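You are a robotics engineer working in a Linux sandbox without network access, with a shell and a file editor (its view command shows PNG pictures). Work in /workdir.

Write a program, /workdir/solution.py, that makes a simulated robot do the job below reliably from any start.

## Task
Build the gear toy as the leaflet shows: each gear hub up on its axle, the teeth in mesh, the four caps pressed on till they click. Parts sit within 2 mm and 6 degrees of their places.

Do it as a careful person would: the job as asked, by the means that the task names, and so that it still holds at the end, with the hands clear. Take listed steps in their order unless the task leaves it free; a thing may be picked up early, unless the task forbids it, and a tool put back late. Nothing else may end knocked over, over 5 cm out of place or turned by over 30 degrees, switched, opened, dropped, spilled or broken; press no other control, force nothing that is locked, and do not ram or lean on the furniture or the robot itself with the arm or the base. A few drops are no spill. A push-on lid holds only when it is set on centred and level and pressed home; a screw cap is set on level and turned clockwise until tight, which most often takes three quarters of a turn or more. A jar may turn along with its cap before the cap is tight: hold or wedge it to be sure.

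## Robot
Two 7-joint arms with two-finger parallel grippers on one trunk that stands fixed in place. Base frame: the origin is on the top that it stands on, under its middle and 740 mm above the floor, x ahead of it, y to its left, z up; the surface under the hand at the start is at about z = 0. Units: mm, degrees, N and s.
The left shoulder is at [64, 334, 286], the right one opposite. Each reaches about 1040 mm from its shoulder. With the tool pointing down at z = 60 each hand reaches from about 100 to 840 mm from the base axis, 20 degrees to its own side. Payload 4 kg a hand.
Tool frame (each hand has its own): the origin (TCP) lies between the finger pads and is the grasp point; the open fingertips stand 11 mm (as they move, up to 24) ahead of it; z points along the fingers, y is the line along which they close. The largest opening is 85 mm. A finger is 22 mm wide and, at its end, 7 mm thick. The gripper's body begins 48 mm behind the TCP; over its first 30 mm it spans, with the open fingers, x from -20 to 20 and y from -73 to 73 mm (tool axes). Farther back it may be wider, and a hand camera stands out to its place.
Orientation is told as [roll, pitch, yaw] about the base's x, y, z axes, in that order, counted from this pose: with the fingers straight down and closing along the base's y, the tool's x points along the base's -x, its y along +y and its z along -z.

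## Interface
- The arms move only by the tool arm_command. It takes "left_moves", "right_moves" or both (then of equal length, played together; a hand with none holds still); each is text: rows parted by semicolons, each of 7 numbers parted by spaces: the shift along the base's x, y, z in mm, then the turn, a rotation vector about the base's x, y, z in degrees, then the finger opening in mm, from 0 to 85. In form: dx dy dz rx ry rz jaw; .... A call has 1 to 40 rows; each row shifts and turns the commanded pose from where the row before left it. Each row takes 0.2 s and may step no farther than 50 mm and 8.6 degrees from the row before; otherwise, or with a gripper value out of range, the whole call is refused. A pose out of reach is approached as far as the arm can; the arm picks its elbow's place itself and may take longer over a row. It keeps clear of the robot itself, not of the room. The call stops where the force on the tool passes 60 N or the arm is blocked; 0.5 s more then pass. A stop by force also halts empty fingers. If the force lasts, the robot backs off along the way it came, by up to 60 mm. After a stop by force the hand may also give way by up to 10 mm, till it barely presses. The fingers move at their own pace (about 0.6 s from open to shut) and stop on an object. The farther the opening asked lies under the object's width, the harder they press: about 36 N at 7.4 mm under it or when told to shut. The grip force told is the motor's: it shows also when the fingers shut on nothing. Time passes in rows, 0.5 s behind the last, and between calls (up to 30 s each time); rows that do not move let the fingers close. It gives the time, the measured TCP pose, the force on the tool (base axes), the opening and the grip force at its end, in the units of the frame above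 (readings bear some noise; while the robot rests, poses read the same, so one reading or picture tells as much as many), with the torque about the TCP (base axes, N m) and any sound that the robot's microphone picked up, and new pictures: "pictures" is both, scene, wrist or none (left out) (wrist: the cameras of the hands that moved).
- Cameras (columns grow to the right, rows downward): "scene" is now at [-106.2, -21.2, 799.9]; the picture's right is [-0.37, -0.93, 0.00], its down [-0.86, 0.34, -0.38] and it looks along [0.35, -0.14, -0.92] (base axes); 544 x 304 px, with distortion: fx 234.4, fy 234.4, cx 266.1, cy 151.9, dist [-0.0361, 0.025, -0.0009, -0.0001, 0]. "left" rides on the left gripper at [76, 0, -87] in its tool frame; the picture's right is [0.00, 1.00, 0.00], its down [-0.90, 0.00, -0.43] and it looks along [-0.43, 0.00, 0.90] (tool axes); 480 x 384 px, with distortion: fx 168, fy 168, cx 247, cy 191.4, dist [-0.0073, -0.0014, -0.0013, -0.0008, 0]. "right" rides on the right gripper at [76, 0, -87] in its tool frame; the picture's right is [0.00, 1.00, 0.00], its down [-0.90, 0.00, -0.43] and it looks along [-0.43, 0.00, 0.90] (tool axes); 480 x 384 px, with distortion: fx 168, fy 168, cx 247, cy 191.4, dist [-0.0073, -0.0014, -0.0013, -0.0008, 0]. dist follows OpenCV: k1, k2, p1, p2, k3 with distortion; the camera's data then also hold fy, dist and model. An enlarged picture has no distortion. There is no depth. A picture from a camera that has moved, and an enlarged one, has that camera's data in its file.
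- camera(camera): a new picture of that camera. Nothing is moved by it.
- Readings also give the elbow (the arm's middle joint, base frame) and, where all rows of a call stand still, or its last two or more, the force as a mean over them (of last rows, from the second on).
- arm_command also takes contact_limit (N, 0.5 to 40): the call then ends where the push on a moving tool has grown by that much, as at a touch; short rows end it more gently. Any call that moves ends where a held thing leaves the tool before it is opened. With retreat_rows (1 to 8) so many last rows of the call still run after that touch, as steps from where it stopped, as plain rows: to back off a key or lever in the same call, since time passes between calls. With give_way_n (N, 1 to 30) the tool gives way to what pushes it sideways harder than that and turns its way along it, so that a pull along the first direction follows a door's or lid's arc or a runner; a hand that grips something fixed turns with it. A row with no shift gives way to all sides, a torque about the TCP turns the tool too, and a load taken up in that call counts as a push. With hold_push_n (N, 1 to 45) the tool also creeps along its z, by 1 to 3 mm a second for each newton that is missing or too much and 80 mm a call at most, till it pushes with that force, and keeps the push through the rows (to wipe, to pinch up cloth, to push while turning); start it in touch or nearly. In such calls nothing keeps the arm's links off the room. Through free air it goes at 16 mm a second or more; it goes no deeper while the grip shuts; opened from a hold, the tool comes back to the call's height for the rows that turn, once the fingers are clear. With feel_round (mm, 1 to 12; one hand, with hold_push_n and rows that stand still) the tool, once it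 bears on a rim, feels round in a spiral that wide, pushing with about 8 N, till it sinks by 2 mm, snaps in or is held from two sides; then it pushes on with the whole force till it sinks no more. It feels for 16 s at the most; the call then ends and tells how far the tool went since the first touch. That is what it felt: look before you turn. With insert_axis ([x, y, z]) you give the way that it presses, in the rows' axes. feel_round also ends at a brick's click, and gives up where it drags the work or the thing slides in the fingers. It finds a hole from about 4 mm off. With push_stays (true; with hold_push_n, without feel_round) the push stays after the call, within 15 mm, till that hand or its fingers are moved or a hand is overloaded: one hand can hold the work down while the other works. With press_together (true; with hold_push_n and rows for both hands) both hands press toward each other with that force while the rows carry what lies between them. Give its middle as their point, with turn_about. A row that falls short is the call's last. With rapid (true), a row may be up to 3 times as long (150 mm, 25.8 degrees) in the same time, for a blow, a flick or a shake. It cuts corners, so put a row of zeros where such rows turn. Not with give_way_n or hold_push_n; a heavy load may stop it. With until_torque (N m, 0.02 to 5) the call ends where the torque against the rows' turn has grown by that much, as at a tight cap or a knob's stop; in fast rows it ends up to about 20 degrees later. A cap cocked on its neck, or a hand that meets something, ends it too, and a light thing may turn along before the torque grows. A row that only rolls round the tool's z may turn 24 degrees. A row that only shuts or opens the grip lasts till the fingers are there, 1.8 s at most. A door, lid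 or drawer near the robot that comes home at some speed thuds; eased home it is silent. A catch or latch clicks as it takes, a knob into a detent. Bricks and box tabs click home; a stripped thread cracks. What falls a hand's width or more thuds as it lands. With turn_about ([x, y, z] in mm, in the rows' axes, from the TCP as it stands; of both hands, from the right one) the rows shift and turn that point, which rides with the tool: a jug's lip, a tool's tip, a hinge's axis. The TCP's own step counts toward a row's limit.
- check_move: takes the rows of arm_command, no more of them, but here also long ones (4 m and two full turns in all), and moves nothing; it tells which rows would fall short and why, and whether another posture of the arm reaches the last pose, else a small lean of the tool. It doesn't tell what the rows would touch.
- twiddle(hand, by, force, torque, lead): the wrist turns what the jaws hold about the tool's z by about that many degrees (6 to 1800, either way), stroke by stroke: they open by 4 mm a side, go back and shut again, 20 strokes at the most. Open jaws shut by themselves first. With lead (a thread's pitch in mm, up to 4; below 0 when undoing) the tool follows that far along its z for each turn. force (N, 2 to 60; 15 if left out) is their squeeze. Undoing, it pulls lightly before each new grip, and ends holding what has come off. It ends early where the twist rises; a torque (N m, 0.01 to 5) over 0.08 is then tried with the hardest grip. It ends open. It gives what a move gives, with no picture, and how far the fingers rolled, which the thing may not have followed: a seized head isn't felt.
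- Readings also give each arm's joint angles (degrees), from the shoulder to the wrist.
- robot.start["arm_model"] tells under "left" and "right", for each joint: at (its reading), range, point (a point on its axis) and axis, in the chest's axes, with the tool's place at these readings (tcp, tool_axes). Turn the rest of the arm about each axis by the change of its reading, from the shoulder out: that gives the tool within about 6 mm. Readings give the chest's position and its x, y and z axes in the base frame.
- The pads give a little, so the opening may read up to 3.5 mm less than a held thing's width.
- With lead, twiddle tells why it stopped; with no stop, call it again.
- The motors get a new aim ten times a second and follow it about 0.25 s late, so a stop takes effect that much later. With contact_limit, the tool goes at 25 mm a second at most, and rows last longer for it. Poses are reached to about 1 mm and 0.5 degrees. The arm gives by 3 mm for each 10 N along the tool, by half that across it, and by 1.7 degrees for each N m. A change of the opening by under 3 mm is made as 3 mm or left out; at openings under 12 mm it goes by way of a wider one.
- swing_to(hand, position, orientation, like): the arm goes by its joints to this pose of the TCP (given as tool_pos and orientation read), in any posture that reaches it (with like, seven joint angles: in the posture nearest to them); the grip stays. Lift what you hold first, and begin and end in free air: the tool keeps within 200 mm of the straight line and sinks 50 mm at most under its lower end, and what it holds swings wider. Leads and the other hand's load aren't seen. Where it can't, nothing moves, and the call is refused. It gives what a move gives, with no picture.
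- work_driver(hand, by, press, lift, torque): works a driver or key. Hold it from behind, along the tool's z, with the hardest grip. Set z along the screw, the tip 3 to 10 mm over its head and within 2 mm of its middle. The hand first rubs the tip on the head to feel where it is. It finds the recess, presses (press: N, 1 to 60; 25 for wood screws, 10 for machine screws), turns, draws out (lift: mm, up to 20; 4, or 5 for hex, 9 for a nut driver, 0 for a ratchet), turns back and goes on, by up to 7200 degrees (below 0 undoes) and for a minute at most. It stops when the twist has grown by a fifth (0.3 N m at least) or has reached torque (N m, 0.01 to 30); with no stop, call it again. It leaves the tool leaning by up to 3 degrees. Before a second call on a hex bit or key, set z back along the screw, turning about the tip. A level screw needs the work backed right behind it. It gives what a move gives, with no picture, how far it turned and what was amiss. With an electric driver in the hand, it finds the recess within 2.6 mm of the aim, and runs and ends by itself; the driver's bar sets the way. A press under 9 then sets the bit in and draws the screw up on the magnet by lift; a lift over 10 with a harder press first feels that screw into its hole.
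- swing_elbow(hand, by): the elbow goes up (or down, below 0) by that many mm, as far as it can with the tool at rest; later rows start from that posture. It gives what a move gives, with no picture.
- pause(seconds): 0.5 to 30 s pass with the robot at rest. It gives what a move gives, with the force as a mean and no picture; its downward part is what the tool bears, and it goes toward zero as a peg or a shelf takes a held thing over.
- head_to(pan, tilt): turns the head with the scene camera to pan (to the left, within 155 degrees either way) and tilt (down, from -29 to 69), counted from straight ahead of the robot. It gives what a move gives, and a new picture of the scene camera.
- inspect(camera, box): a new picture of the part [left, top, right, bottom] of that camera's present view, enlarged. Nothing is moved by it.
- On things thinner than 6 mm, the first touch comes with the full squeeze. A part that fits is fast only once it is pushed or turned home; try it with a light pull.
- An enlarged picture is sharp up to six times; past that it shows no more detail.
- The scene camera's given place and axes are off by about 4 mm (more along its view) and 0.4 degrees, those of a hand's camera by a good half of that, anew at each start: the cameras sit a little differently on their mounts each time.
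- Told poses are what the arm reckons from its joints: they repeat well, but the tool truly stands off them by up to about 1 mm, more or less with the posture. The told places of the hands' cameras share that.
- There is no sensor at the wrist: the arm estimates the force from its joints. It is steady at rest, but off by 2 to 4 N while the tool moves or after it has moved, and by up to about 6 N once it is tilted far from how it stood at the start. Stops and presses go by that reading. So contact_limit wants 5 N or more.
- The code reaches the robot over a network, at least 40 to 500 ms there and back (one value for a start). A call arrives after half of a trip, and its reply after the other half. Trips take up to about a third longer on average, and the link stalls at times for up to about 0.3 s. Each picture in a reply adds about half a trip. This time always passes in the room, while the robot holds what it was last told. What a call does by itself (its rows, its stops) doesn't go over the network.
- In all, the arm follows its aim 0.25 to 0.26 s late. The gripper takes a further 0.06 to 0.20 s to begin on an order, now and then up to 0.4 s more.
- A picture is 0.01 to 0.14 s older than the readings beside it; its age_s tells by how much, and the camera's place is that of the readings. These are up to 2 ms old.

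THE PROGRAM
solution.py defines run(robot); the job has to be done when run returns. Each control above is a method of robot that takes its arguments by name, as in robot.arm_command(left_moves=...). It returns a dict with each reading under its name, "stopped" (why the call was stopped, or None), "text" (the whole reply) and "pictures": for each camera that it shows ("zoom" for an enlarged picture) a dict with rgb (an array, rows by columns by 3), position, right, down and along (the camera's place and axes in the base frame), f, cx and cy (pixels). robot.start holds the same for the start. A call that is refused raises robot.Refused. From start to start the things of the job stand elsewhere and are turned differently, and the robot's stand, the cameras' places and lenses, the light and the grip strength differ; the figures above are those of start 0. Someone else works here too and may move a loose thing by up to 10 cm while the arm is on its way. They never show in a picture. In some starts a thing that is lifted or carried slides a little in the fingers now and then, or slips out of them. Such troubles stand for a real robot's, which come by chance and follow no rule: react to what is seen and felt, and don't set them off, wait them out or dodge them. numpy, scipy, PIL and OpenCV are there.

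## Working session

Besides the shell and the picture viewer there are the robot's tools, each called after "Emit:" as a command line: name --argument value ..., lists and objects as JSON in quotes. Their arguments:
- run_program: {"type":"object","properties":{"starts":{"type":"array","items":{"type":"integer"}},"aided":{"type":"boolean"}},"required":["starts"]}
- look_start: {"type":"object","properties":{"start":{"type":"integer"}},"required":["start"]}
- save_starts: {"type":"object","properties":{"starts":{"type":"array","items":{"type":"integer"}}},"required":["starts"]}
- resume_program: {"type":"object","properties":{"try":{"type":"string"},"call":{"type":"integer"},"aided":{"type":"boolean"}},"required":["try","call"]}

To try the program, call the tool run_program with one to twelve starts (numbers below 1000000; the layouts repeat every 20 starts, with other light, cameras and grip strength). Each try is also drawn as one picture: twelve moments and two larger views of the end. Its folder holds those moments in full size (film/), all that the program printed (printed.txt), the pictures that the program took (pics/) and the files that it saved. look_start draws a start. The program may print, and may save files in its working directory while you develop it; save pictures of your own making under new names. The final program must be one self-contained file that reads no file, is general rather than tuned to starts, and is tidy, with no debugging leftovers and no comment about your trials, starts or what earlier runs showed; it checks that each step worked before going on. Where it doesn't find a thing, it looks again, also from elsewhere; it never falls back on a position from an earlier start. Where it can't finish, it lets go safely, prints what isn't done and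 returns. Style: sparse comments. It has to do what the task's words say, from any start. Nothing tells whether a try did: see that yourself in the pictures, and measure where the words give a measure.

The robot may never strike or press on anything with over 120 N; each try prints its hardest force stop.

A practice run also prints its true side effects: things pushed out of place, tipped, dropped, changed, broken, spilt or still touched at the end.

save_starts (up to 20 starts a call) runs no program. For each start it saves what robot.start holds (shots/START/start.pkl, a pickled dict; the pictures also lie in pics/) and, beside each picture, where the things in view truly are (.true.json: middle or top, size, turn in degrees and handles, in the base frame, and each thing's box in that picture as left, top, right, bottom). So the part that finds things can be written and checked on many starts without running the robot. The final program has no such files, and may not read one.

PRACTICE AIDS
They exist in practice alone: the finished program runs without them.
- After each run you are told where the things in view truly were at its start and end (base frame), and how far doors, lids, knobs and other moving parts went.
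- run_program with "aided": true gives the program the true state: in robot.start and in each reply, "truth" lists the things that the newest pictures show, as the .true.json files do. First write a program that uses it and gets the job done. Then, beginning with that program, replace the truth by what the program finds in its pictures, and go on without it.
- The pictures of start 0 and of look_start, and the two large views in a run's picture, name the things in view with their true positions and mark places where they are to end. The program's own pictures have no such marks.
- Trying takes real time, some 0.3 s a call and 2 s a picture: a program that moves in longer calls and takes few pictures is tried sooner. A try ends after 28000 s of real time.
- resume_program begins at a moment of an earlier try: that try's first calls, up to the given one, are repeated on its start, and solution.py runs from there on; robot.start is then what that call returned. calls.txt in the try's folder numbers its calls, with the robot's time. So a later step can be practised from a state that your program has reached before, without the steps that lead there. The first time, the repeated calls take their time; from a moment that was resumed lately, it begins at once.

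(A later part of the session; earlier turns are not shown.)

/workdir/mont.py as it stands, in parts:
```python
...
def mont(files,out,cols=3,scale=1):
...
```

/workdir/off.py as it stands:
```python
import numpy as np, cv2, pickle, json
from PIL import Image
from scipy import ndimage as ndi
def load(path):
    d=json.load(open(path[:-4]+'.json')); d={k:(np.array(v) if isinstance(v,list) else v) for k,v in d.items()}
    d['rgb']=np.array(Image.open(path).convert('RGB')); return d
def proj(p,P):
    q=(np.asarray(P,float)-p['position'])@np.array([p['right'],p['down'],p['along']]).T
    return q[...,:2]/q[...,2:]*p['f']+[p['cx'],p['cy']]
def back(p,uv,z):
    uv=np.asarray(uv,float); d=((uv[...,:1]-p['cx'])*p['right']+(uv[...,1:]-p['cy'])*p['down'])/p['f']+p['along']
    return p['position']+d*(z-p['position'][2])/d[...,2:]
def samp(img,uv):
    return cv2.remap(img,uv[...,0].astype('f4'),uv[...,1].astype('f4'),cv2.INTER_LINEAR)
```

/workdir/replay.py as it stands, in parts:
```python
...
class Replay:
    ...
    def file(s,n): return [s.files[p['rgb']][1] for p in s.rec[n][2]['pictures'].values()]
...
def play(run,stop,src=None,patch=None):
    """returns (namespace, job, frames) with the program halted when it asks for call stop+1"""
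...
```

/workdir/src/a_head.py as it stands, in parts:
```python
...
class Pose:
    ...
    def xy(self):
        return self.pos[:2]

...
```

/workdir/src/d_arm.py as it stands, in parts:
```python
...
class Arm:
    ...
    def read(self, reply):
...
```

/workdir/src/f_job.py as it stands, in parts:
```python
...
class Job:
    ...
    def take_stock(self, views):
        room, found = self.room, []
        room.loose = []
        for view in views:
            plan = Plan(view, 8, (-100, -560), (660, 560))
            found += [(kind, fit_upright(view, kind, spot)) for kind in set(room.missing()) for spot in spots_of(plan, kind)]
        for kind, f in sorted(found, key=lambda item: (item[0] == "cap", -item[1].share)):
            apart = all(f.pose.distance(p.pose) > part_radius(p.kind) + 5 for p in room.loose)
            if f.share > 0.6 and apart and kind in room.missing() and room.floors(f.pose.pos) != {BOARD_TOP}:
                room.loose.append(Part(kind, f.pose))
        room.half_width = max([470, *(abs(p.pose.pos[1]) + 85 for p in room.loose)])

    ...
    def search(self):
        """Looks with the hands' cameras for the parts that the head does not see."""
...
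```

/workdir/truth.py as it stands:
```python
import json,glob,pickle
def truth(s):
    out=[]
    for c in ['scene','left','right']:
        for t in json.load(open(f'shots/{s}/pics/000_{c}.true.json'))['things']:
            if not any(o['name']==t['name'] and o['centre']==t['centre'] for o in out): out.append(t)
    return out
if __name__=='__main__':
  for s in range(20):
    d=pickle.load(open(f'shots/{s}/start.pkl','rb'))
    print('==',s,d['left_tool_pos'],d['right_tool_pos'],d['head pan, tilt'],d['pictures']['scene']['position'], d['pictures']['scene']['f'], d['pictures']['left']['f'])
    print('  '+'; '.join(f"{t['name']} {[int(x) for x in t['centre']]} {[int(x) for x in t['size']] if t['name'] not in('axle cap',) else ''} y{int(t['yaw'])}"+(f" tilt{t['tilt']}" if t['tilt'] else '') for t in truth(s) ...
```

Emit:
run_program --starts '[25,33,35,36,38,39]'

```text
start 25: the program ran to its end; ended at 680 s after 385 calls; force stops 0; side effects: none; picture: runs/018_start25/film.png
truly, at the start (base frame, mm): gear board middle [220.0, 140.0, 26.0], turned 179.0 degrees; red gear middle [423.0, -306.0, 17.0], turned -53.0 degrees; yellow gear middle [14.0, -136.0, 10.0], turned -47.0 degrees; blue gear middle [223.0, -3.0, 10.0], turned 65.0 degrees; green gear middle [325.0, -26.0, 10.0], turned 175.0 degrees; axle cap middle [263.0, 353.0, 9.0], turned -6.0 degrees; axle cap middle [250.0, 269.0, 9.0], turned -180.0 degrees; axle cap middle [285.0, -172.0, 9.0], turned -131.0 degrees; leaflet middle [529.0, 40.0, 133.0], turned -91.0 degrees; top plate middle [275.0, 485.0, 24.0], turned -86.0 degrees; lantern rib middle [310.0, 623.0, 75.0], turned -90.0 degrees; lantern rib middle [265.0, 623.0, 75.0], turned -90.0 degrees
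truly, at the end (base frame, mm): gear board middle [220.0, 140.0, 26.0], turned 179.0 degrees; red gear middle [280.0, 145.0, 39.0], turned 178.0 degrees; yellow gear middle [235.0, 118.0, 32.0], turned 68.0 degrees; blue gear middle [196.0, 146.0, 32.0], turned -31.0 degrees; green gear middle [149.0, 121.0, 32.0], turned 165.0 degrees; axle cap middle [235.0, 118.0, 52.0], turned 11.0 degrees; axle cap middle [280.0, 145.0, 52.0], turned 119.0 degrees; axle cap middle [149.0, 121.0, 52.0], turned 49.0 degrees; lantern rib middle [310.0, 623.0, 75.0], turned -90.0 degrees; lantern rib middle [265.0, 623.0, 75.0], turned -90.0 degrees; lantern rib middle [220.0, 623.0, 75.0], turned -90.0 degrees; leaflet middle [529.0, 800.0, 133.0], turned -90.0 degrees; top plate middle [275.0, 485.0, 24.0], turned -86.0 degrees; lantern base middle [235.0, 800.0, 78.0], turned -90.0 degrees
The toy is built.
calls 385 time 680.2 cpu 21

start 33: the program ran to its end; ended at 458 s after 288 calls; force stops 0; side effects: none; picture: runs/018_start33/film.png
truly, at the start (base frame, mm): gear board middle [301.0, -17.0, 26.0], turned -85.0 degrees; red gear middle [394.0, -208.0, 17.0], turned -113.0 degrees; yellow gear middle [211.0, -285.0, 10.0], turned 132.0 degrees; blue gear middle [374.0, 289.0, 10.0], turned -161.0 degrees; green gear middle [193.0, 204.0, 10.0], turned -10.0 degrees; axle cap middle [330.0, 209.0, 9.0], turned 60.0 degrees; axle cap middle [444.0, 37.0, 9.0], turned 143.0 degrees; axle cap middle [284.0, -324.0, 9.0], turned 46.0 degrees; axle cap middle [162.0, -137.0, 9.0], turned -90.0 degrees; leaflet middle [630.0, -35.0, 133.0], turned -91.0 degrees
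truly, at the end (base frame, mm): gear board middle [301.0, -16.0, 26.0], turned -85.0 degrees; red gear middle [290.0, 44.0, 39.0], turned -85.0 degrees; yellow gear middle [322.0, 2.0, 32.0], turned 30.0 degrees; blue gear middle [297.0, -41.0, 32.0], turned -108.0 degrees; green gear middle [327.0, -84.0, 32.0], turned 41.0 degrees; axle cap middle [321.0, 1.0, 52.0], turned 19.0 degrees; axle cap middle [290.0, 44.0, 52.0], turned -166.0 degrees; axle cap middle [328.0, -84.0, 52.0], turned 50.0 degrees; axle cap middle [297.0, -41.0, 52.0], turned -71.0 degrees; lantern rib middle [410.0, 573.0, 75.0], turned -90.0 degrees; lantern rib middle [365.0, 573.0, 75.0], turned -90.0 degrees; lantern rib middle [320.0, 573.0, 75.0], turned -90.0 degrees; top plate middle [375.0, 435.0, 24.0], turned -86.0 degrees; lantern base middle [335.0, 750.0, 78.0], turned -90.0 degrees; leaflet middle [629.0, 750.0, 133.0], turned -90.0 degrees
The toy is built.
calls 288 time 458.4 cpu 14

start 35: the program ran to its end; ended at 1281 s after 801 calls; force stops 0; side effects: none; picture: runs/018_start35/film.png
truly, at the start (base frame, mm): gear board middle [214.0, 128.0, 26.0], turned -163.0 degrees; red gear middle [258.0, -140.0, 17.0], turned 90.0 degrees; yellow gear middle [202.0, -26.0, 10.0], turned -114.0 degrees; blue gear middle [415.0, 132.0, 10.0], turned 144.0 degrees; green gear middle [373.0, -52.0, 10.0], turned -152.0 degrees; axle cap middle [224.0, 252.0, 9.0], turned 89.0 degrees; axle cap middle [423.0, 264.0, 9.0], turned 54.0 degrees; axle cap middle [431.0, 18.0, 9.0], turned -75.0 degrees; axle cap middle [139.0, -311.0, 9.0], turned 20.0 degrees; leaflet middle [579.0, -50.0, 133.0], turned -90.0 degrees; top plate middle [325.0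, 435.0, 24.0], turned -86.0 degrees; lantern rib middle [360.0, 573.0, 75.0], turned -90.0 degrees
truly, at the end (base frame, mm): gear board middle [214.0, 129.0, 26.0], turned -163.0 degrees; red gear middle [270.0, 152.0, 39.0], turned -163.0 degrees; yellow gear middle [236.0, 112.0, 32.0], turned -131.0 degrees; blue gear middle [190.0, 127.0, 32.0], turned 98.0 degrees; green gear middle [154.0, 88.0, 32.0], turned -171.0 degrees; axle cap middle [270.0, 152.0, 52.0], turned 33.0 degrees; axle cap middle [190.0, 127.0, 52.0], turned 72.0 degrees; axle cap middle [236.0, 112.0, 52.0], turned -86.0 degrees; axle cap middle [165.0, -297.0, 10.0], turned 36.0 degrees; lantern rib middle [360.0, 573.0, 75.0], turned -90.0 degrees; lantern rib middle [315.0, 573.0, 75.0], turned -90.0 degrees; lantern rib middle [270.0, 573.0, 75.0], turned -90.0 degrees; leaflet middle [579.0, 750.0, 133.0], turned -90.0 degrees; top plate middle [325.0, 435.0, 24.0], turned -86.0 degrees; lantern base middle [285.0, 750.0, 78.0], turned -90.0 degrees
Setback: the cap part is not in the fingers
Setback: the cap part is not to be had
Setback: the cap part is not to be had
Setback: the cap part is not to be had
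Setback: the cap part is not to be had
Setback: the cap part is not to be had
Setback: the cap part is not to be had
Setback: the cap part is not to be had
Not done: the green gear's cap
calls 801 time 1281.2 cpu 142

start 36: the program ran to its end; ended at 577 s after 393 calls; force stops 0; side effects: none; picture: runs/018_start36/film.png
truly, at the start (base frame, mm): gear board middle [278.0, 54.0, 26.0], turned -88.0 degrees; red gear middle [148.0, -17.0, 17.0], turned -101.0 degrees; yellow gear middle [84.0, 104.0, 10.0], turned 108.0 degrees; blue gear middle [93.0, 219.0, 10.0], turned 137.0 degrees; green gear middle [259.0, 341.0, 10.0], turned 133.0 degrees; axle cap middle [284.0, 247.0, 9.0], turned 31.0 degrees; axle cap middle [389.0, 24.0, 9.0], turned 132.0 degrees; axle cap middle [233.0, -197.0, 9.0], turned 94.0 degrees; leaflet middle [529.0, 50.0, 133.0], turned -90.0 degrees; top plate middle [275.0, 535.0, 24.0], turned -86.0 degrees; lantern rib middle [310.0, 673.0, 75.0], turned -90.0 degrees; lantern rib middle [265.0, 673.0, 75.0], turned -90.0 degrees
truly, at the end (base frame, mm): gear board middle [278.0, 54.0, 26.0], turned -87.0 degrees; red gear middle [269.0, 114.0, 39.0], turned -87.0 degrees; yellow gear middle [299.0, 71.0, 32.0], turned 30.0 degrees; blue gear middle [273.0, 30.0, 32.0], turned -40.0 degrees; green gear middle [302.0, -15.0, 32.0], turned -154.0 degrees; axle cap middle [273.0, 30.0, 52.0], turned 21.0 degrees; axle cap middle [299.0, 71.0, 52.0], turned 103.0 degrees; axle cap middle [269.0, 114.0, 52.0], turned 21.0 degrees; axle cap middle [301.0, -15.0, 52.0], turned 108.0 degrees; lantern rib middle [310.0, 673.0, 75.0], turned -90.0 degrees; lantern rib middle [265.0, 673.0, 75.0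], turned -90.0 degrees; top plate middle [275.0, 535.0, 24.0], turned -86.0 degrees; leaflet middle [529.0, 850.0, 133.0], turned -90.0 degrees
Setback: the blue part is not in the fingers
The toy is built.
calls 393 time 576.5 cpu 29

start 38: the program ran to its end; ended at 568 s after 326 calls; force stops 9, the hardest at 81 N; side effects: none; picture: runs/018_start38/film.png
truly, at the start (base frame, mm): gear board middle [128.0, 0.0, 26.0], turned 92.0 degrees; red gear middle [347.0, -132.0, 17.0], turned 28.0 degrees; yellow gear middle [303.0, 35.0, 10.0], turned 177.0 degrees; blue gear middle [299.0, 136.0, 10.0], turned -39.0 degrees; green gear middle [106.0, 204.0, 10.0], turned 14.0 degrees; axle cap middle [405.0, 3.0, 9.0], turned 24.0 degrees; axle cap middle [171.0, 178.0, 9.0], turned -52.0 degrees; axle cap middle [115.0, -210.0, 9.0], turned 118.0 degrees; axle cap middle [287.0, -241.0, 9.0], turned 128.0 degrees; leaflet middle [529.0, 50.0, 133.0], turned -90.0 degrees
truly, at the end (base frame, mm): gear board middle [129.0, 0.0, 26.0], turned 92.0 degrees; red gear middle [137.0, -60.0, 39.0], turned 92.0 degrees; yellow gear middle [107.0, -16.0, 32.0], turned 66.0 degrees; blue gear middle [133.0, 24.0, 32.0], turned -120.0 degrees; green gear middle [105.0, 69.0, 32.0], turned 151.0 degrees; axle cap middle [133.0, 24.0, 52.0], turned -80.0 degrees; axle cap middle [107.0, -16.0, 52.0], turned -19.0 degrees; axle cap middle [105.0, 69.0, 52.0], turned 32.0 degrees; axle cap middle [137.0, -60.0, 52.0], turned 122.0 degrees; lantern rib middle [310.0, 673.0, 75.0], turned -90.0 degrees; lantern rib middle [265.0, 673.0, 75.0], turned -90.0 degrees; lantern rib middle [220.0, 673.0, 75.0], turned -90.0 degrees; top plate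 middle [275.0, 535.0, 24.0], turned -86.0 degrees; leaflet middle [529.0, 850.0, 133.0], turned -90.0 degrees
Setback: the cap part is not to be had
The toy is built.
calls 326 time 568.1 cpu 22

start 39: the program ran to its end; ended at 547 s after 319 calls; force stops 0; side effects: none; picture: runs/018_start39/film.png
truly, at the start (base frame, mm): gear board middle [407.0, 162.0, 26.0], turned 87.0 degrees; red gear middle [467.0, -53.0, 17.0], turned -141.0 degrees; yellow gear middle [112.0, -61.0, 10.0], turned -82.0 degrees; blue gear middle [194.0, 304.0, 10.0], turned -136.0 degrees; green gear middle [468.0, 397.0, 10.0], turned 41.0 degrees; axle cap middle [361.0, 429.0, 9.0], turned 16.0 degrees; axle cap middle [264.0, 190.0, 9.0], turned 71.0 degrees; axle cap middle [190.0, -151.0, 9.0], turned 67.0 degrees; axle cap middle [344.0, 14.0, 9.0], turned -156.0 degrees; leaflet middle [629.0, 100.0, 133.0], turned -90.0 degrees; top plate middle [375.0, 585.0, 24.0], turned -86.0 degrees; lantern rib middle [410.0, 723.0, 75.0], turned -90.0 degrees; lantern rib middle [365.0, 723.0, 75.0], turned -90.0 degrees; lantern rib middle [320.0, 723.0, 75.0], turned -90.0 degrees
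truly, at the end (base frame, mm): gear board middle [407.0, 162.0, 26.0], turned 87.0 degrees; red gear middle [409.0, 101.0, 39.0], turned 86.0 degrees; yellow gear middle [383.0, 148.0, 32.0], turned 149.0 degrees; blue gear middle [414.0, 185.0, 32.0], turned -37.0 degrees; green gear middle [390.0, 233.0, 32.0], turned -47.0 degrees; axle cap middle [414.0, 185.0, 52.0], turned -19.0 degrees; axle cap middle [384.0, 147.0, 52.0], turned 98.0 degrees; axle cap middle [390.0, 232.0, 52.0], turned 128.0 degrees; axle cap middle [409.0, 101.0, 52.0], turned 155.0 degrees; lantern rib middle [410.0, 723.0, 75.0], turned -90.0 degrees; lantern rib middle [365.0, 723.0, 75.0], turned -90.0 degrees; lantern rib middle [320.0, 723.0, 75.0], turned -90.0 degrees; top plate middle [375.0, 585.0, 24.0], turned -86.0 degrees; white base middle [311.0, -775.0, 18.0], turned -92.0 degrees; white base middle [219.0, -775.0, 18.0], turned -88.0 degrees
The toy is built.
calls 319 time 546.6 cpu 15
```

```bash
cd /workdir && python3 summ.py runs/018_start{25,35,36,38} | cut -c1-330; grep -n -B3 "STOP" runs/018_start38/trace.txt | grep -v "contact$" | grep -B3 "STOP" | head -40 | cut -c1-330
```

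```text
== runs/018_start25
S
 #40 red: id0.96 c R(0.96 -0.81 0.00 31.38) 24.6 R(0.95 z46.8 y179) 0.6 => z22.9 y179 1.00
 #71 yel: ! the right arm found no way id0.92 c DOWN R(0.96 3.93 -0.02 34.04) id1.00 c L(0.97 -0.20 0.35 31.67) 24.9 L(0.97 z46.9 y126) 0.5 => z22.8 y174 0.99
 #128 blu: id0.90 c R(0.99 -0.52 -0.03 32.10) 25.1 R(0.99 z47.5 y-85) 0.5 => z23.1 y-180 0.97
 #163 gre: id0.94 c R(0.98 -0.03 0.01 31.61) 25.6 R(0.95 z47.6 y-16) 0.3 => z22.7 y-173 0.98 cap 43.18 0.17
 #194 cap: id1.00 c R(0.94 0.12 -0.01 26.12) 3.4 SNAP 0.4 => z22.9 y-174 1.00 cap 44.47 1.00
 #221 cap: id1.00 c DOWN L(0.94 3.18 0.38 29.01) id1.00 c R(1.00 0.07 0.01 26.28) 2.9 SNAP -0.4 => z23.5 y174 0.93 cap 43.82 0.90
 #278 cap: id0.98 c R(0.97 -0.70 0.01 26.21) 2.9 SNAP -0.0 => z23.4 y180 0.91 cap 44.41 1.00
 #305 cap: id1.00 c DOWN R(0.88 8.22 0.09 27.34) id0.98 c R(1.00 -0.53 0.05 25.87) 3.2 SNAP -0.5 => z22.6 y-173 0.96 cap 43.88 0.98
 CRANK => z23.2 y-175 0.96 c
 CRANK => z22.8 y178 1.00
== runs/018_start35
S
 #39 red: id1.00 c R(1.00 -0.09 0.04 31.25) 24.9 R(1.00 z47.0 y-163) 0.3 => z22.7 y-163 1.00
 #69 yel: id1.00 c R(0.97 -0.45 0.06 32.28) 25.1 R(0.96 z47.2 y-21) 0.1 => z22.7 y-159 1.00
 #100 blu: id1.00 c R(0.98 0.12 0.06 31.52) 25.0 R(0.98 z47.2 y-54) 0.6 => z22.9 y-167 0.97
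 #131 gre: id1.00 c R(1.00 0.19 0.29 41.00) 25.1 R(1.00 z47.6 y-13) 0.3 => z22.9 y-171 1.00 cap 45.81 0.18
 #162 cap: id1.00 c R(0.94 -0.20 0.07 26.01) 4.0 SNAP -0.9 => z22.6 y-163 1.00 cap 43.74 1.00
 #189 cap: id0.97 c R(0.97 0.35 0.08 25.77) 2.8 SNAP 0.1 => z23.5 y-159 0.91 cap 44.01 1.00
 #216 cap: id1.00 c L(0.94 0.11 0.35 25.82) 3.7 SNAP -0.3 => z22.8 y-167 0.98 cap 43.73 1.00
 #246 cap: id1.00 c SLIP ! the cap part is not in the fingers => z22.6 y-171 1.00 cap 46.48 0.10 S
 #274 cap: id(1.00 z13.13 47.4) id(1.00 z5.34 [-38.54  16.48]) id(1.00 z15.85 45.8) id(1.00 z5.05 [-38.37  16.37]) id(1.00 z15.76 45.2) id(1.00 z5.46 [-38.41  15.89]) id(1.00 z15.60 46.8) id(1.00 z5.34 [-38.33  16.26]) id(0.98 z16.10 47.8) id(1.00 z5.54 [-38.17  16.58]) id(1.00 z15.54 46.0) id(1.00 z5.15 [-38.37  16.27]) ! the c
 #350 cap: id(1.00 z13.06 46.3) id(1.00 z4.83 [-38.41  16.58]) id(0.92 z15.88 48.5) id(1.00 z5.10 [-38.29  16.37]) id(0.88 z15.82 49.4) id(1.00 z5.36 [-38.38  16.28]) id(1.00 z15.52 45.4) id(1.00 z5.18 [-38.3  16.3]) id(1.00 z15.65 46.2) id(1.00 z5.74 [-38.42  16.29]) id(1.00 z15.80 46.9) id(1.00 z5.61 [-38.32  16.15]) ! the cap
 #427 cap: id(1.00 z14.40 45.1) id(1.00 z5.42 [-38.32  16.16]) id(1.00 z15.40 46.0) id(1.00 z5.35 [-38.47  16.22]) id(1.00 z15.52 45.4) id(1.00 z5.21 [-38.56  16.45]) id(1.00 z15.61 45.9) id(1.00 z5.09 [-38.47  16.33]) id(1.00 z15.62 45.1) id(1.00 z5.32 [-38.    16.66]) id(1.00 z15.68 46.4) id(1.00 z5.30 [-38.66  16.48]) ! the c
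 #501 cap: id(1.00 z5.88 [-40.86  15.41]) id(1.00 z16.86 47.4) id(1.00 z5.35 [-38.41  16.18]) id(0.98 z16.00 48.1) id(1.00 z5.15 [-38.31  16.65]) id(1.00 z15.36 46.6) id(1.00 z5.36 [-38.43  16.37]) id(0.90 z15.95 49.0) id(1.00 z5.06 [-38.43  16.47]) id(1.00 z15.25 46.7) id(1.00 z5.64 [-38.3  16. ]) id(1.00 z16.07 47.0) ! the cap
 #577 cap: id(0.98 z5.37 [-43.37  15.31]) id(1.00 z5.61 [-38.19  16.55]) id(1.00 z15.71 45.8) id(1.00 z5.34 [-38.32  16.17]) id(1.00 z15.20 47.2) id(1.00 z13.75 43.6) id(0.92 z10.64 80.9) id(0.90 z7.73 [ 58.75 -29.29]) id(1.00 z5.00 [-39.49  13.76]) id(1.00 z16.01 47.5) id(1.00 z5.77 [-39.25  14.36]) id(1.00 z15.57 45.2) ! the c
 #661 cap: id(1.00 z4.69 [-43.55  15.68]) id(1.00 z5.60 [-38.59  16.36]) id(0.92 z9.76 [-50.79  12.41]) id(1.00 z5.38 [-38.47  16.69]) id(1.00 z15.59 45.3) id(1.00 z5.67 [-38.39  15.95]) id(1.00 z15.46 46.6) id(1.00 z5.10 [-38.34  16.43]) id(1.00 z15.30 45.6) id(1.00 z5.51 [-39.95  13.57]) id(0.98 z15.85 45.9) id(1.00 z5.14 [-38
 #737 cap: id(1.00 z5.12 [-45.01  10.36]) id(1.00 z5.75 [-38.12  16.33]) id(1.00 z15.41 47.8) id(1.00 z5.25 [-38.47  16.27]) id(0.98 z15.98 47.9) id(1.00 z4.93 [-38.44  16.46]) id(1.00 z15.34 46.0) id(1.00 z5.09 [-38.3   16.63]) id(1.00 z15.47 45.9) id(1.00 z5.27 [-38.53  16.46]) id(0.95 z15.91 48.5) id(1.00 z5.20 [-38.48  16.68
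== runs/018_start36
S
 #40 red: id1.00 c R(0.98 0.17 0.08 30.46) 25.1 R(0.99 z47.6 y-88) 0.5 => z22.5 y-88 1.00
 #69 yel: id1.00 c DOWN L(0.98 2.23 0.24 32.43) id1.00 c L(1.00 -0.06 0.18 31.80) 24.8 L(1.00 z47.2 y-84) 0.5 => z23.1 y-84 1.00
 #124 blu: id1.00 c DOWN R(1.00 1.88 0.15 33.35) id1.00 c SLIP ! the blue part is not in the fingers => z20.8 y-79 0.04 S id(1.00 z25.29 [ 5.25 -7.1 ])
 #186 blu: id(1.00 z25.59 [ 5.4  -6.84]) c L(1.00 -0.20 0.12 32.77) 24.5 L(0.99 z46.5 y-167) 0.4 => z23.1 y-84 1.00
 #217 gre: id1.00 c R(1.00 -0.09 0.14 31.63) 25.1 R(0.99 z47.3 y44) 0.3 => z22.7 y-83 1.00 cap 46.19 0.10
 #252 cap: id1.00 c R(0.94 -0.11 0.14 25.88) 3.8 0.9 SNAP -3.2 => z22.5 y-101 1.00 cap 43.53 1.00
 #280 cap: id0.98 c R(1.00 -0.22 0.21 26.40) 3.6 0.9 SNAP -3.9 => z23.2 y-91 0.93 cap 43.73 1.00
 #308 cap: id0.98 c R(1.00 -0.17 0.17 26.16) 4.1 SNAP -0.6 => z23.0 y-84 1.00 cap 43.65 1.00
 #335 cap: id1.00 c L(0.94 0.27 0.18 26.55) 4.0 SNAP -1.2 => z22.9 y-83 0.96 cap 43.77 1.00
 CRANK => z22.8 y-101 1.00 c
 CRANK => z23.0 y-88 1.00
== runs/018_start38
S
 #38 red: id0.97 c R(0.99 -0.45 0.61 31.46) 24.8 R(0.96 z47.1 y96) 0.4 => z22.8 y92 1.00
 #68 yel: id0.99 c R(0.99 0.28 0.62 32.41) 25.2 R(1.00 z47.4 y-99) -0.2 => z22.6 y94 1.00
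 #99 blu: id1.00 c L(1.00 -0.38 0.38 31.81) 25.4 L(0.98 z47.4 y-82) 0.4 => z23.0 y88 0.97
 #134 gre: REF REF ! the right arm found no way id0.98 c R(0.99 -0.61 0.64 32.41) 24.6 R(0.99 z46.7 y128) 0.2 => z22.8 y83 1.00 cap 46.28 0.13
 #172 cap: id1.00 c L(0.92 0.39 0.32 26.05) 3.1 SNAP -1.4 => z22.9 y92 1.00 cap 44.29 1.00
 #203 cap: id1.00 c R(1.00 0.07 0.66 25.99) 4.0 SNAP -0.6 => z23.4 y94 0.93 cap 44.48 0.92
 #233 cap: id1.00 c R(0.94 0.14 0.66 26.14) 3.7 SNAP 1.1 => z23.3 y88 0.95 cap 44.18 1.00
 #260 cap: ! the right arm found no way ! the cap part is not to be had => z22.7 y83 1.00 cap 49.25 0.31 S
 #290 cap: id1.00 c L(1.00 -0.46 0.36 26.16) 3.3 SNAP -0.5 => z22.7 y83 0.95 cap 43.95 0.98
 CRANK => z22.8 y92 1.00
267- #260 > fit_part cap green
268-  #260 > pick cap green
269-   #260 > travel right [648.06 -355.81 116.50 y-0.0 r0.0]
270:    #262 t443.9 swing_to STOP stops so far: 1 | stopped (right hand): the arm was blocked (hand on something outside); the commanded pose is now the measured one
271-   posture off [  3.74 -11.97   0.2   19.44   1.99  -4.17  -0.74] [-2.64 47.37  0.   70.06  0.01 62.57  2.64]
272-    ! the right arm found no way
273-   #262 > travel right [648.06 -355.81 116.50 y-45.0 r0.0]
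274:    #263 t446.4 swing_to STOP stops so far: 2 | stopped (right hand): the arm was blocked (hand on something outside); the commanded pose is now the measured one
275-   posture off [  6.44 -10.47   1.4   16.53   4.49  -0.37  12.06] [ -2.64  47.37   0.    70.07   0.01  62.57 -42.36]
276-    ! the right arm found no way
277-   #263 > travel right [648.06 -355.81 116.50 y45.0 r0.0]
278:    #264 t449.8 swing_to STOP stops so far: 3 | stopped (right hand): the arm was blocked (hand on something outside); the commanded pose is now the measured one
279-   posture off [ -3.16 -11.37   0.    17.74  -3.41  -1.47 -30.75] [-2.64 47.37  0.   70.06  0.01 62.57 47.65]
280-    ! the right arm found no way
281-   #264 > travel right [648.06 -355.81 116.50 y90.0 r0.0]
282:    #265 t453.1 swing_to STOP stops so far: 4, the hardest at 62 N | stopped (right hand): the force on the tool passed its limit at 62 N (the readings are from after the stop); the commanded pose is now the measured one
--
284-    ! the right arm found no way
285-   #265 > travel right [648.06 -355.81 116.50 y-123.8 r0.0]
286-    #266 t456.1 swing_to  stops so far: 4, the hardest at 62 N
287:    #267 t463.8 swing_to STOP stops so far: 5, the hardest at 62 N | stopped (right hand): the force on the tool passed its limit at 60 N (the readings are from after the stop); the commanded pose is now the measured one
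288-   posture off [  4.34 -16.57   1.3   15.64  -0.11  -5.28  38.91] [  -2.64   47.37    0.     70.06    0.01   62.58 -121.11]
289-    ! the right arm found no way
290-   #267 > travel right [648.06 -355.81 116.50 y135.0 r0.0]
291:    #268 t469.5 swing_to STOP stops so far: 6, the hardest at 64 N | stopped (right hand): the force on the tool passed its limit at 64 N (the readings are from after the stop); the commanded pose is now the measured one
292-   posture off [  -3.36  -19.37    0.6    21.65   -7.21   -8.18 -148.54] [ -2.64  47.37   0.    70.05   0.01  62.58 137.64]
293-    ! the right arm found no way
294-   #268 > travel right [650.29 -355.81 117.80 y-0.0 r8.0]
295:    #269 t471.4 swing_to STOP stops so far: 7, the hardest at 76 N | stopped (right hand): the force on the tool passed its limit at 76 N (the readings are from after the stop); the commanded pose is now the measured one
296-   posture off [ -5.05 -23.47  -0.2   28.55  -5.06 -11.37  -7.66] [-2.45 53.77  0.   56.75  0.36 77.47  2.36]
297-    ! the right arm found no way
298-   #269 > travel right [645.83 -355.81 117.80 y-0.0 r8.0]
299:    #270 t473.3 swing_to STOP stops so far: 8, the hardest at 81 N | stopped (right hand): the force on the tool passed its limit at 81 N (the readings are from after the stop); the commanded pose is now the measured one
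300-   posture off [ -6.74 -14.72  -2.1   12.67  -3.97   1.23  -2.79] [-2.86 42.02  0.   81.63 -0.53 48.37  3.19]
301-    ! the right arm found no way
302-   #270 > travel right [649.64 -357.39 117.80 y-45.0 r8.0]
303:    #271 t475.5 swing_to STOP stops so far: 9, the hardest at 81 N | stopped (right hand): the force on the tool passed its limit at 67 N (the readings are from after the stop); the commanded pose is now the measured one
304-   posture off [  2.35 -22.22   0.2   26.5    3.39 -11.53  13.3 ] [ -5.45  52.12   0.    60.3   -5.29  73.83 -37.8 ]
305-    ! the right arm found no way
306-   #271 > travel right [649.64 -354.24 117.80 y45.0 r8.0]
```

View /workdir/runs/018_start38/film.png

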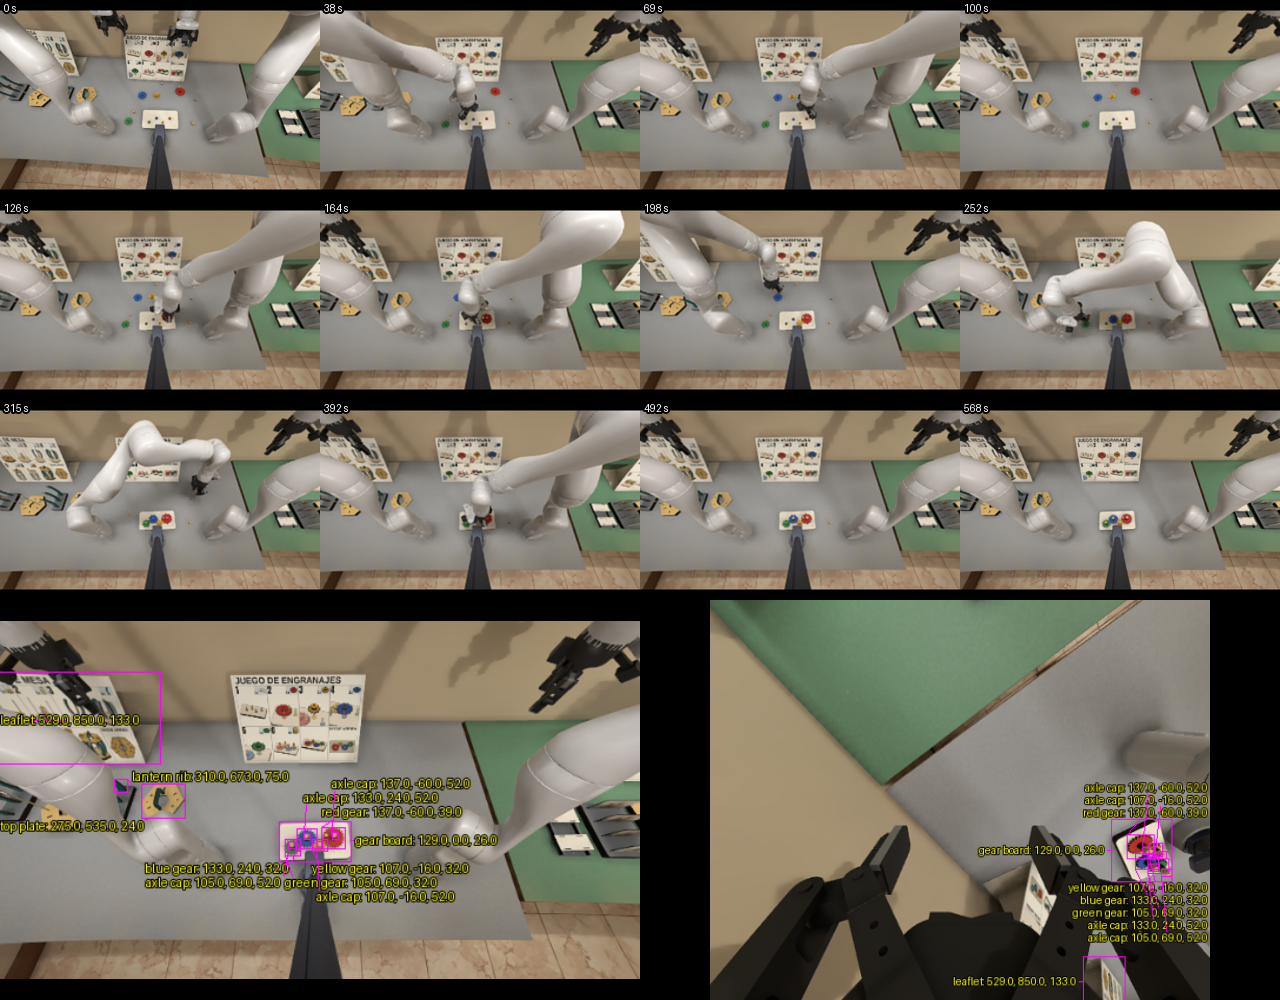

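```bash
cd /workdir && grep -n "take_stock\|scene_leaflet" runs/018_start38/trace.txt | cut -c1-520; grep -n "take_stock" runs/018_start3[3569]/trace.txt runs/018_start25/trace.txt | cut -c1-420 | head -4; sed -n '/#274 > fit_part/,+22p' runs/018_start35/trace.txt | cut -c1-220; cat tv.py mont.py t7.py
```

```text
5:  #6 > scene_leaflet = [427.00 36.00 0.00 y1.5 r[0. 0.]]
26:  #33 > scene_leaflet = [433.00 39.00 0.00 y1.5 r[0. 0.]]
27:  #38 > take_stock (view,view,view,view)  green[106.96 203.57 0.67 y-8.5 r[-0.02  0.02]] red[347.42 -131.71 1.01 y27.9 r[-0.04 -0.02]] yellow[304.14 34.23 0.36 y11.1 r[-0.01  0.06]] blue[298.80 135.38 0.74 y-0.8 r[-0.   -0.01]] cap[288.80 -242.30 -0.46 y-0.0 r[-0.   -0.01]] cap[405.03 3.03 -0.44 y-0.0 r[ 0.   -0.01]] cap[171.63 178.07 -0.18 y0.0 r[ 0. -0.]] cap[648.06 -355.81 0.07 y0.0 r[-0.  0.]]
326:  #278 > scene_leaflet = [433.00 54.00 0.00 y0.0 r[0. 0.]]
328:  #284 > take_stock (view,view,view,view)  cap[116.69 -211.13 -0.14 y-0.0 r[-0. -0.]]
runs/018_start33/trace.txt:28:  #41 > take_stock (view,view,view,view)  yellow[208.04 -288.94 0.25 y-7.1 r[-0.03 -0.03]] green[191.72 204.74 0.67 y-9.8 r[ 0.01 -0.02]] red[393.07 -211.83 1.06 y-113.2 r[-0.05 -0.15]] blue[375.67 290.40 0.87 y-9.2 r[ 0.07 -0.11]] cap[282.06 -328.74 -0.39 y0.0 r[-0.01 -0.  ]] cap[446.11 35.54 -0.41 y0.0 r[-0.   -0.01]] cap[331.16 209.61 -0.39 y-0.0 r[ 0.01 -0.01]] cap[159.24 -139.01 -0.
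runs/018_start35/trace.txt:27:  #39 > take_stock (view,view,view,view)  yellow[200.28 -25.25 0.31 y-2.9 r[-0.    0.03]] green[369.57 -51.47 0.45 y5.4 r[ 0.   -0.04]] blue[412.48 131.12 0.63 y-7.5 r[ 0.02 -0.07]] red[255.71 -138.31 0.65 y89.8 r[-0.01 -0.02]] cap[427.61 17.72 -0.43 y-0.0 r[ 0.   -0.01]] cap[421.32 261.91 -0.48 y-0.0 r[ 0.   -0.01]] cap[223.21 251.10 -0.33 y-0.0 r[ 0.01 -0.  ]] cap[137.36 -307.39 -0.28 
runs/018_start35/trace.txt:272:  #269 > take_stock (view,view,view,view)  cap[161.38 -293.46 0.07 y0.0 r[ 0. -0.]]
runs/018_start35/trace.txt:339:  #345 > take_stock (view,view,view,view)  cap[161.56 -293.45 0.05 y0.0 r[ 0. -0.]]
 #274 > fit_part cap green
  #274 > pick cap green
   #274 > travel right [403.98 -571.01 340.00 y-125.0 r0.0] 
   #276 > travel left [163.57 -293.02 117.80 y11.3 r8.0] 
   #279 > spot left cap[161.38 -293.46 0.07 y0.0 r[ 0. -0.]]
    #280 > identify left cap [ 164.88 -300.96    8.  ] (arr,arr,arr,arr,arr,arr,arr,arr) = Fit([165.58 -291.81 13.13 y-16.9 r47.4] 1.00 n60)
   < spot = cap[165.58 -291.81 13.13 y-16.9 r47.4]
   #281 > travel left [165.12 -295.89 117.80 y65.1 r8.0] 
   #284 > spot left cap[165.58 -291.81 13.13 y-16.9 r47.4]
    #285 > identify left cap [ 164.68 -303.41    8.  ] (arr,arr,arr,arr,arr,arr,arr,arr) = Fit([164.57 -301.28 5.34 y1.2 r[-38.54  16.48]] 1.00 n60)
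   < spot = cap[164.57 -301.28 5.34 y1.2 r[-38.54  16.48]]
   #286 > travel left [168.57 -296.80 117.80 y-22.5 r8.0] 
   #289 > spot left cap[164.57 -301.28 5.34 y1.2 r[-38.54  16.48]]
    #290 > identify left cap [ 165.01 -297.45    8.  ] (arr,arr,arr,arr,arr,arr,arr,arr) = Fit([166.99 -291.30 15.85 y-46.3 r45.8] 1.00 n60)
   < spot = cap[166.99 -291.30 15.85 y-46.3 r45.8]
   #291 > travel left [166.40 -295.20 117.80 y62.6 r8.0] 
   #294 > spot left cap[166.99 -291.30 15.85 y-46.3 r45.8]
    #295 > identify left cap [ 164.87 -303.67    8.  ] (arr,arr,arr,arr,arr,arr,arr,arr) = Fit([164.50 -301.49 5.05 y1.9 r[-38.37  16.37]] 1.00 n60)
   < spot = cap[164.50 -301.49 5.05 y1.9 r[-38.37  16.37]]
   #296 > travel left [168.49 -297.02 117.80 y-22.5 r8.0] 
   #299 > spot left cap[164.50 -301.49 5.05 y1.9 r[-38.37  16.37]]
    #300 > identify left cap [ 164.93 -297.67    8.  ] (arr,arr,arr,arr,arr,arr,arr,arr) = Fit([167.02 -291.63 15.76 y-47.7 r45.2] 1.00 n60)
   < spot = cap[167.02 -291.63 15.76 y-47.7 r45.2]
import glob,time,re,sys
exec(open('src/a_head.py').read()+open('src/b_see.py').read())
from off import load
from truth import truth
from PIL import Image
def draw(view,fits,model=None):
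    im=view.image.astype('u1').copy()
    for f in fits:
        for m in f.matches:
            if m.view is view:
                for u,e in zip(view.project(f.pose.apply(m.points)),misses(m,f.pose)): cv2.circle(im,tuple(np.round(u).astype(int)),0,(255,0,255) if abs(e)<1.2 else (0,255,255),-1)
    return im
def sheet(ims,cols,out='pics/a.png',s=1):
    w=max(i.shape[1] for i in ims);h=max(i.shape[0] for i in ims)
    M=Image.new('RGB',(w*cols,h*((len(ims)+cols-1)//cols)))
    for k,i in enumerate(ims): M.paste(Image.fromarray(i),(k%cols*w,k//cols*h))
    M.resize((int(M.width*s),int(M.height*s))).save(out)
import sys
from PIL import Image, ImageDraw
def mont(files,out,cols=3,scale=1):
    ims=[Image.open(f).convert('RGB') for f in files]
    w=int(max(i.width for i in ims)*scale);h=int(max(i.height for i in ims)*scale)
    M=Image.new('RGB',(w*cols,h*((len(ims)+cols-1)//cols)))
    for k,i in enumerate(ims):
        i=i.resize((int(i.width*scale),int(i.height*scale)),Image.LANCZOS)
        ImageDraw.Draw(i).text((2,2),'/'.join(files[k].split('/')[-3::2]),fill=(255,0,255))
        M.paste(i,(k%cols*w,k//cols*h))
    M.save(out)
if __name__=='__main__':
    mont(sys.argv[4:],sys.argv[1],int(sys.argv[2]),float(sys.argv[3]))
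from replay import *
import tv, cv2, sys
np.set_printoptions(precision=2,suppress=True)
rec=[]
def patch(g):
    f=g['fit']
    def ff(views,model,*a,**k):
        x=f(views,model,*a,**k); rec.append((views,x,model,g['R'].n)); return x
    g['fit']=ff
n0,n1=int(sys.argv[2]),int(sys.argv[3])
g,job,fr=play(sys.argv[1],n1,patch=patch,src=sys.argv[4] if len(sys.argv)>4 else None)
ims=[]
for views,x,m,n in rec:
    if n<n0: continue
    print(n,x.pose.pos,round(x.pose.yaw,1),round(x.pose.tilt,1),round(x.share,2),views[-1].f,[(len(m.points),m.tried) for m in x.matches])
    v=views[-1]; im=tv.draw(v,[x]); c=v.project(x.pose.apply((0,0,10)))
    pts=np.vstack([v.project(x.pose.apply(m.points)) for m in x.matches if m.view is v]+[c[None]]); h=max(np.abs(pts-c).max()*1.3,25)
    im=cv2.warpAffine(im,np.array([[150/h,0,150-c[0]*150/h],[0,150/h,150-c[1]*150/h]]),(300,300))
    ims.append(im)
tv.sheet(ims[:10],5)
```

```bash
cd /workdir && python3 - <<'E'
from replay import *
from mont import mont
R=Replay('runs/018_start35'); f=[R.file(n)[0] for n in (280,285,290)]
R=Replay('runs/018_start38'); f+=[R.file(n)[0] for n in (35,37,38)]
mont(f,'pics/a.png',3,0.9)
E
```

```text
(no output)
```

View /workdir/pics/a.png

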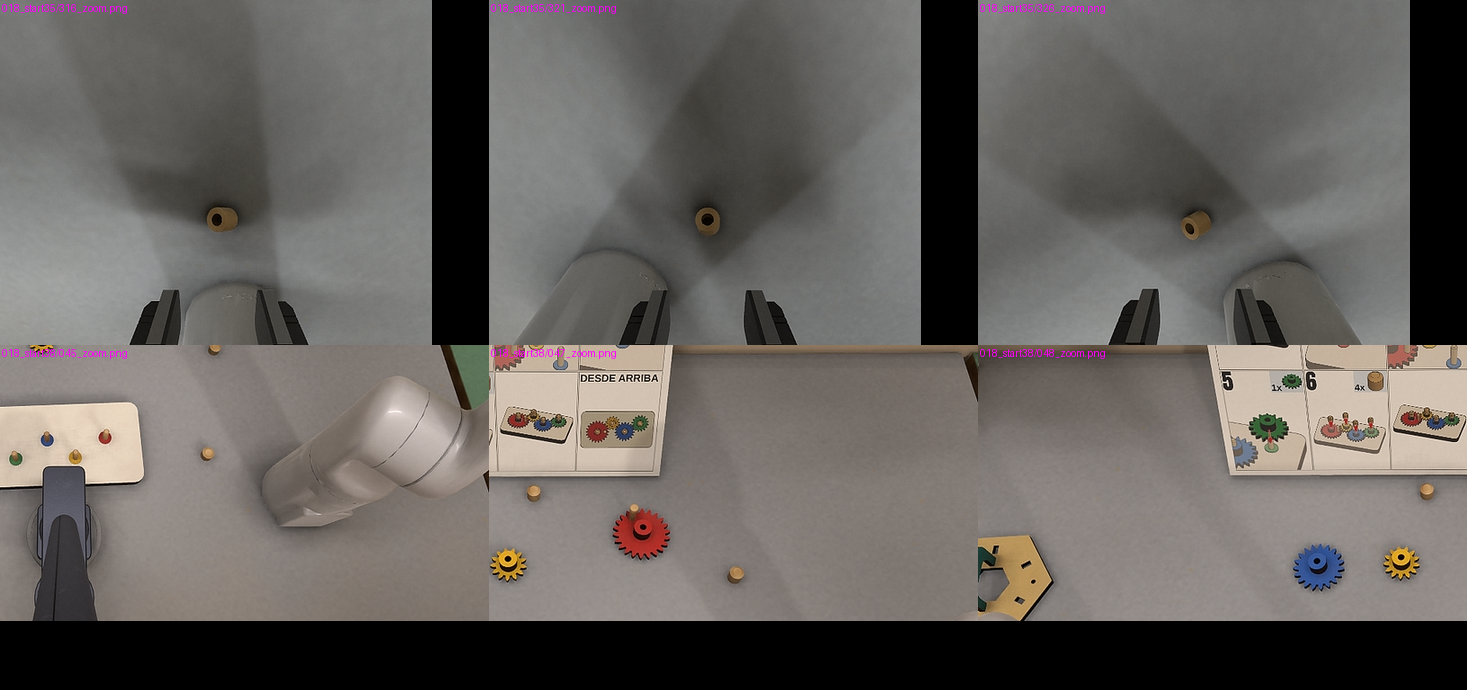

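```bash
cd /workdir && cat > stock.py <<'E'
from replay import *
import sys,re
from truth import truth
for run in sys.argv[1:]:
    n=int(re.search(r'#(\d+) > take_stock',open(run+'/trace.txt').read())[1])
    rec=[]
    def patch(g):
        f=g['fit_upright']
        def ff(v,k,s):
            x=f(v,k,s); rec.append((k,x)); return x
        g['fit_upright']=ff
    g,job,fr=play(run,n,patch=patch)
    T=[t for t in truth(int(run.split('start')[1])%20)]
    tr=lambda k,p: any(k in t['name'] and np.hypot(*(np.array(t['centre'][:2])-p))<14 for t in T)
    print(run[5:],'wall',round(job.room.leaflet.pos[0]+195),'T',[f'{x.share:.2f}/{x.matches[0].tried}' for k,x in rec if k=='cap' and tr(k,x.pose.xy)],'F',[f'{k[0]}{x.share:.2f}/{x.matches[0].tried}@{x.pose.xy.round()}' for k,x in rec if not tr(k,x.pose.xy) and x.share>0.5], 'G',round(min(max([x.share for k,x in rec if k==c] or [0]) for c in g['COLOURS']),2))
E
python3 stock.py runs/016* runs/017* runs/018* 2>&1 | tr -d "'"
```

```text
016_start8 wall 682 T [0.93/60, 0.82/60, 0.98/60, 1.00/60, 1.00/60] F [] G 0.96
017_start0 wall 679 T [0.80/60, 0.95/60, 0.73/22, 1.00/60, 1.00/60] F [] G 0.98
017_start10 wall 697 T [1.00/60, 1.00/60, 1.00/60, 1.00/60] F [] G 0.95
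017_start11 wall 724 T [0.85/60, 0.83/60, 1.00/31, 1.00/35, 1.00/60, 1.00/60] F [c0.55/60@[161. 139.]] G 0.98
017_start12 wall 634 T [0.88/60, 1.00/60, 0.83/60, 0.97/60, 1.00/60, 1.00/60] F [] G 0.93
017_start14 wall 682 T [0.78/60, 0.97/60, 0.92/37, 1.00/60, 0.97/60] F [] G 0.99
017_start5 wall 631 T [0.87/60, 0.47/26, 0.70/60, 0.89/47, 0.90/60, 0.93/60, 1.00/60] F [] G 0.94
018_start25 wall 628 T [0.82/60, 0.57/20, 0.88/60, 1.00/60, 1.00/60, 1.00/60, 1.00/60] F [] G 0.96
018_start33 wall 733 T [0.93/28, 1.00/60, 1.00/60, 1.00/60, 1.00/60] F [c0.88/60@[ 159. -139.], c0.61/31@[ 221. -296.], c0.60/29@[ 220. -284.], c0.52/31@[220. 496.]] G 0.94
018_start35 wall 676 T [0.87/60, 0.98/60, 1.00/60, 0.90/27, 1.00/60, 1.00/60] F [] G 0.98
018_start36 wall 628 T [1.00/60, 1.00/60, 1.00/33, 0.98/45, 1.00/60, 1.00/60, 1.00/60] F [c0.69/35@[91. 92.], c0.60/29@[643. 537.], c0.57/29@[643. 561.], c0.51/37@[638. 426.]] G 1.0
018_start38 wall 628 T [0.65/60, 0.94/32, 0.75/60, 1.00/60, 0.98/60, 1.00/60] F [c0.67/30@[290.  33.], c0.57/24@[293.  32.], c0.58/36@[ 643. -282.], c0.53/36@[ 643. -244.], c0.53/22@[ 648. -221.], c0.62/34@[ 644. -510.], c0.58/38@[ 642. -449.], c0.59/37@[ 642. -390.], c0.73/30@[ 648. -356.], c0.51/37@[639. 451.]] G 1.0
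018_start39 wall 730 T [0.67/60, 0.90/60, 1.00/60, 1.00/60, 1.00/60, 1.00/60] F [c0.63/35@[455.  55.]] G 0.94
```

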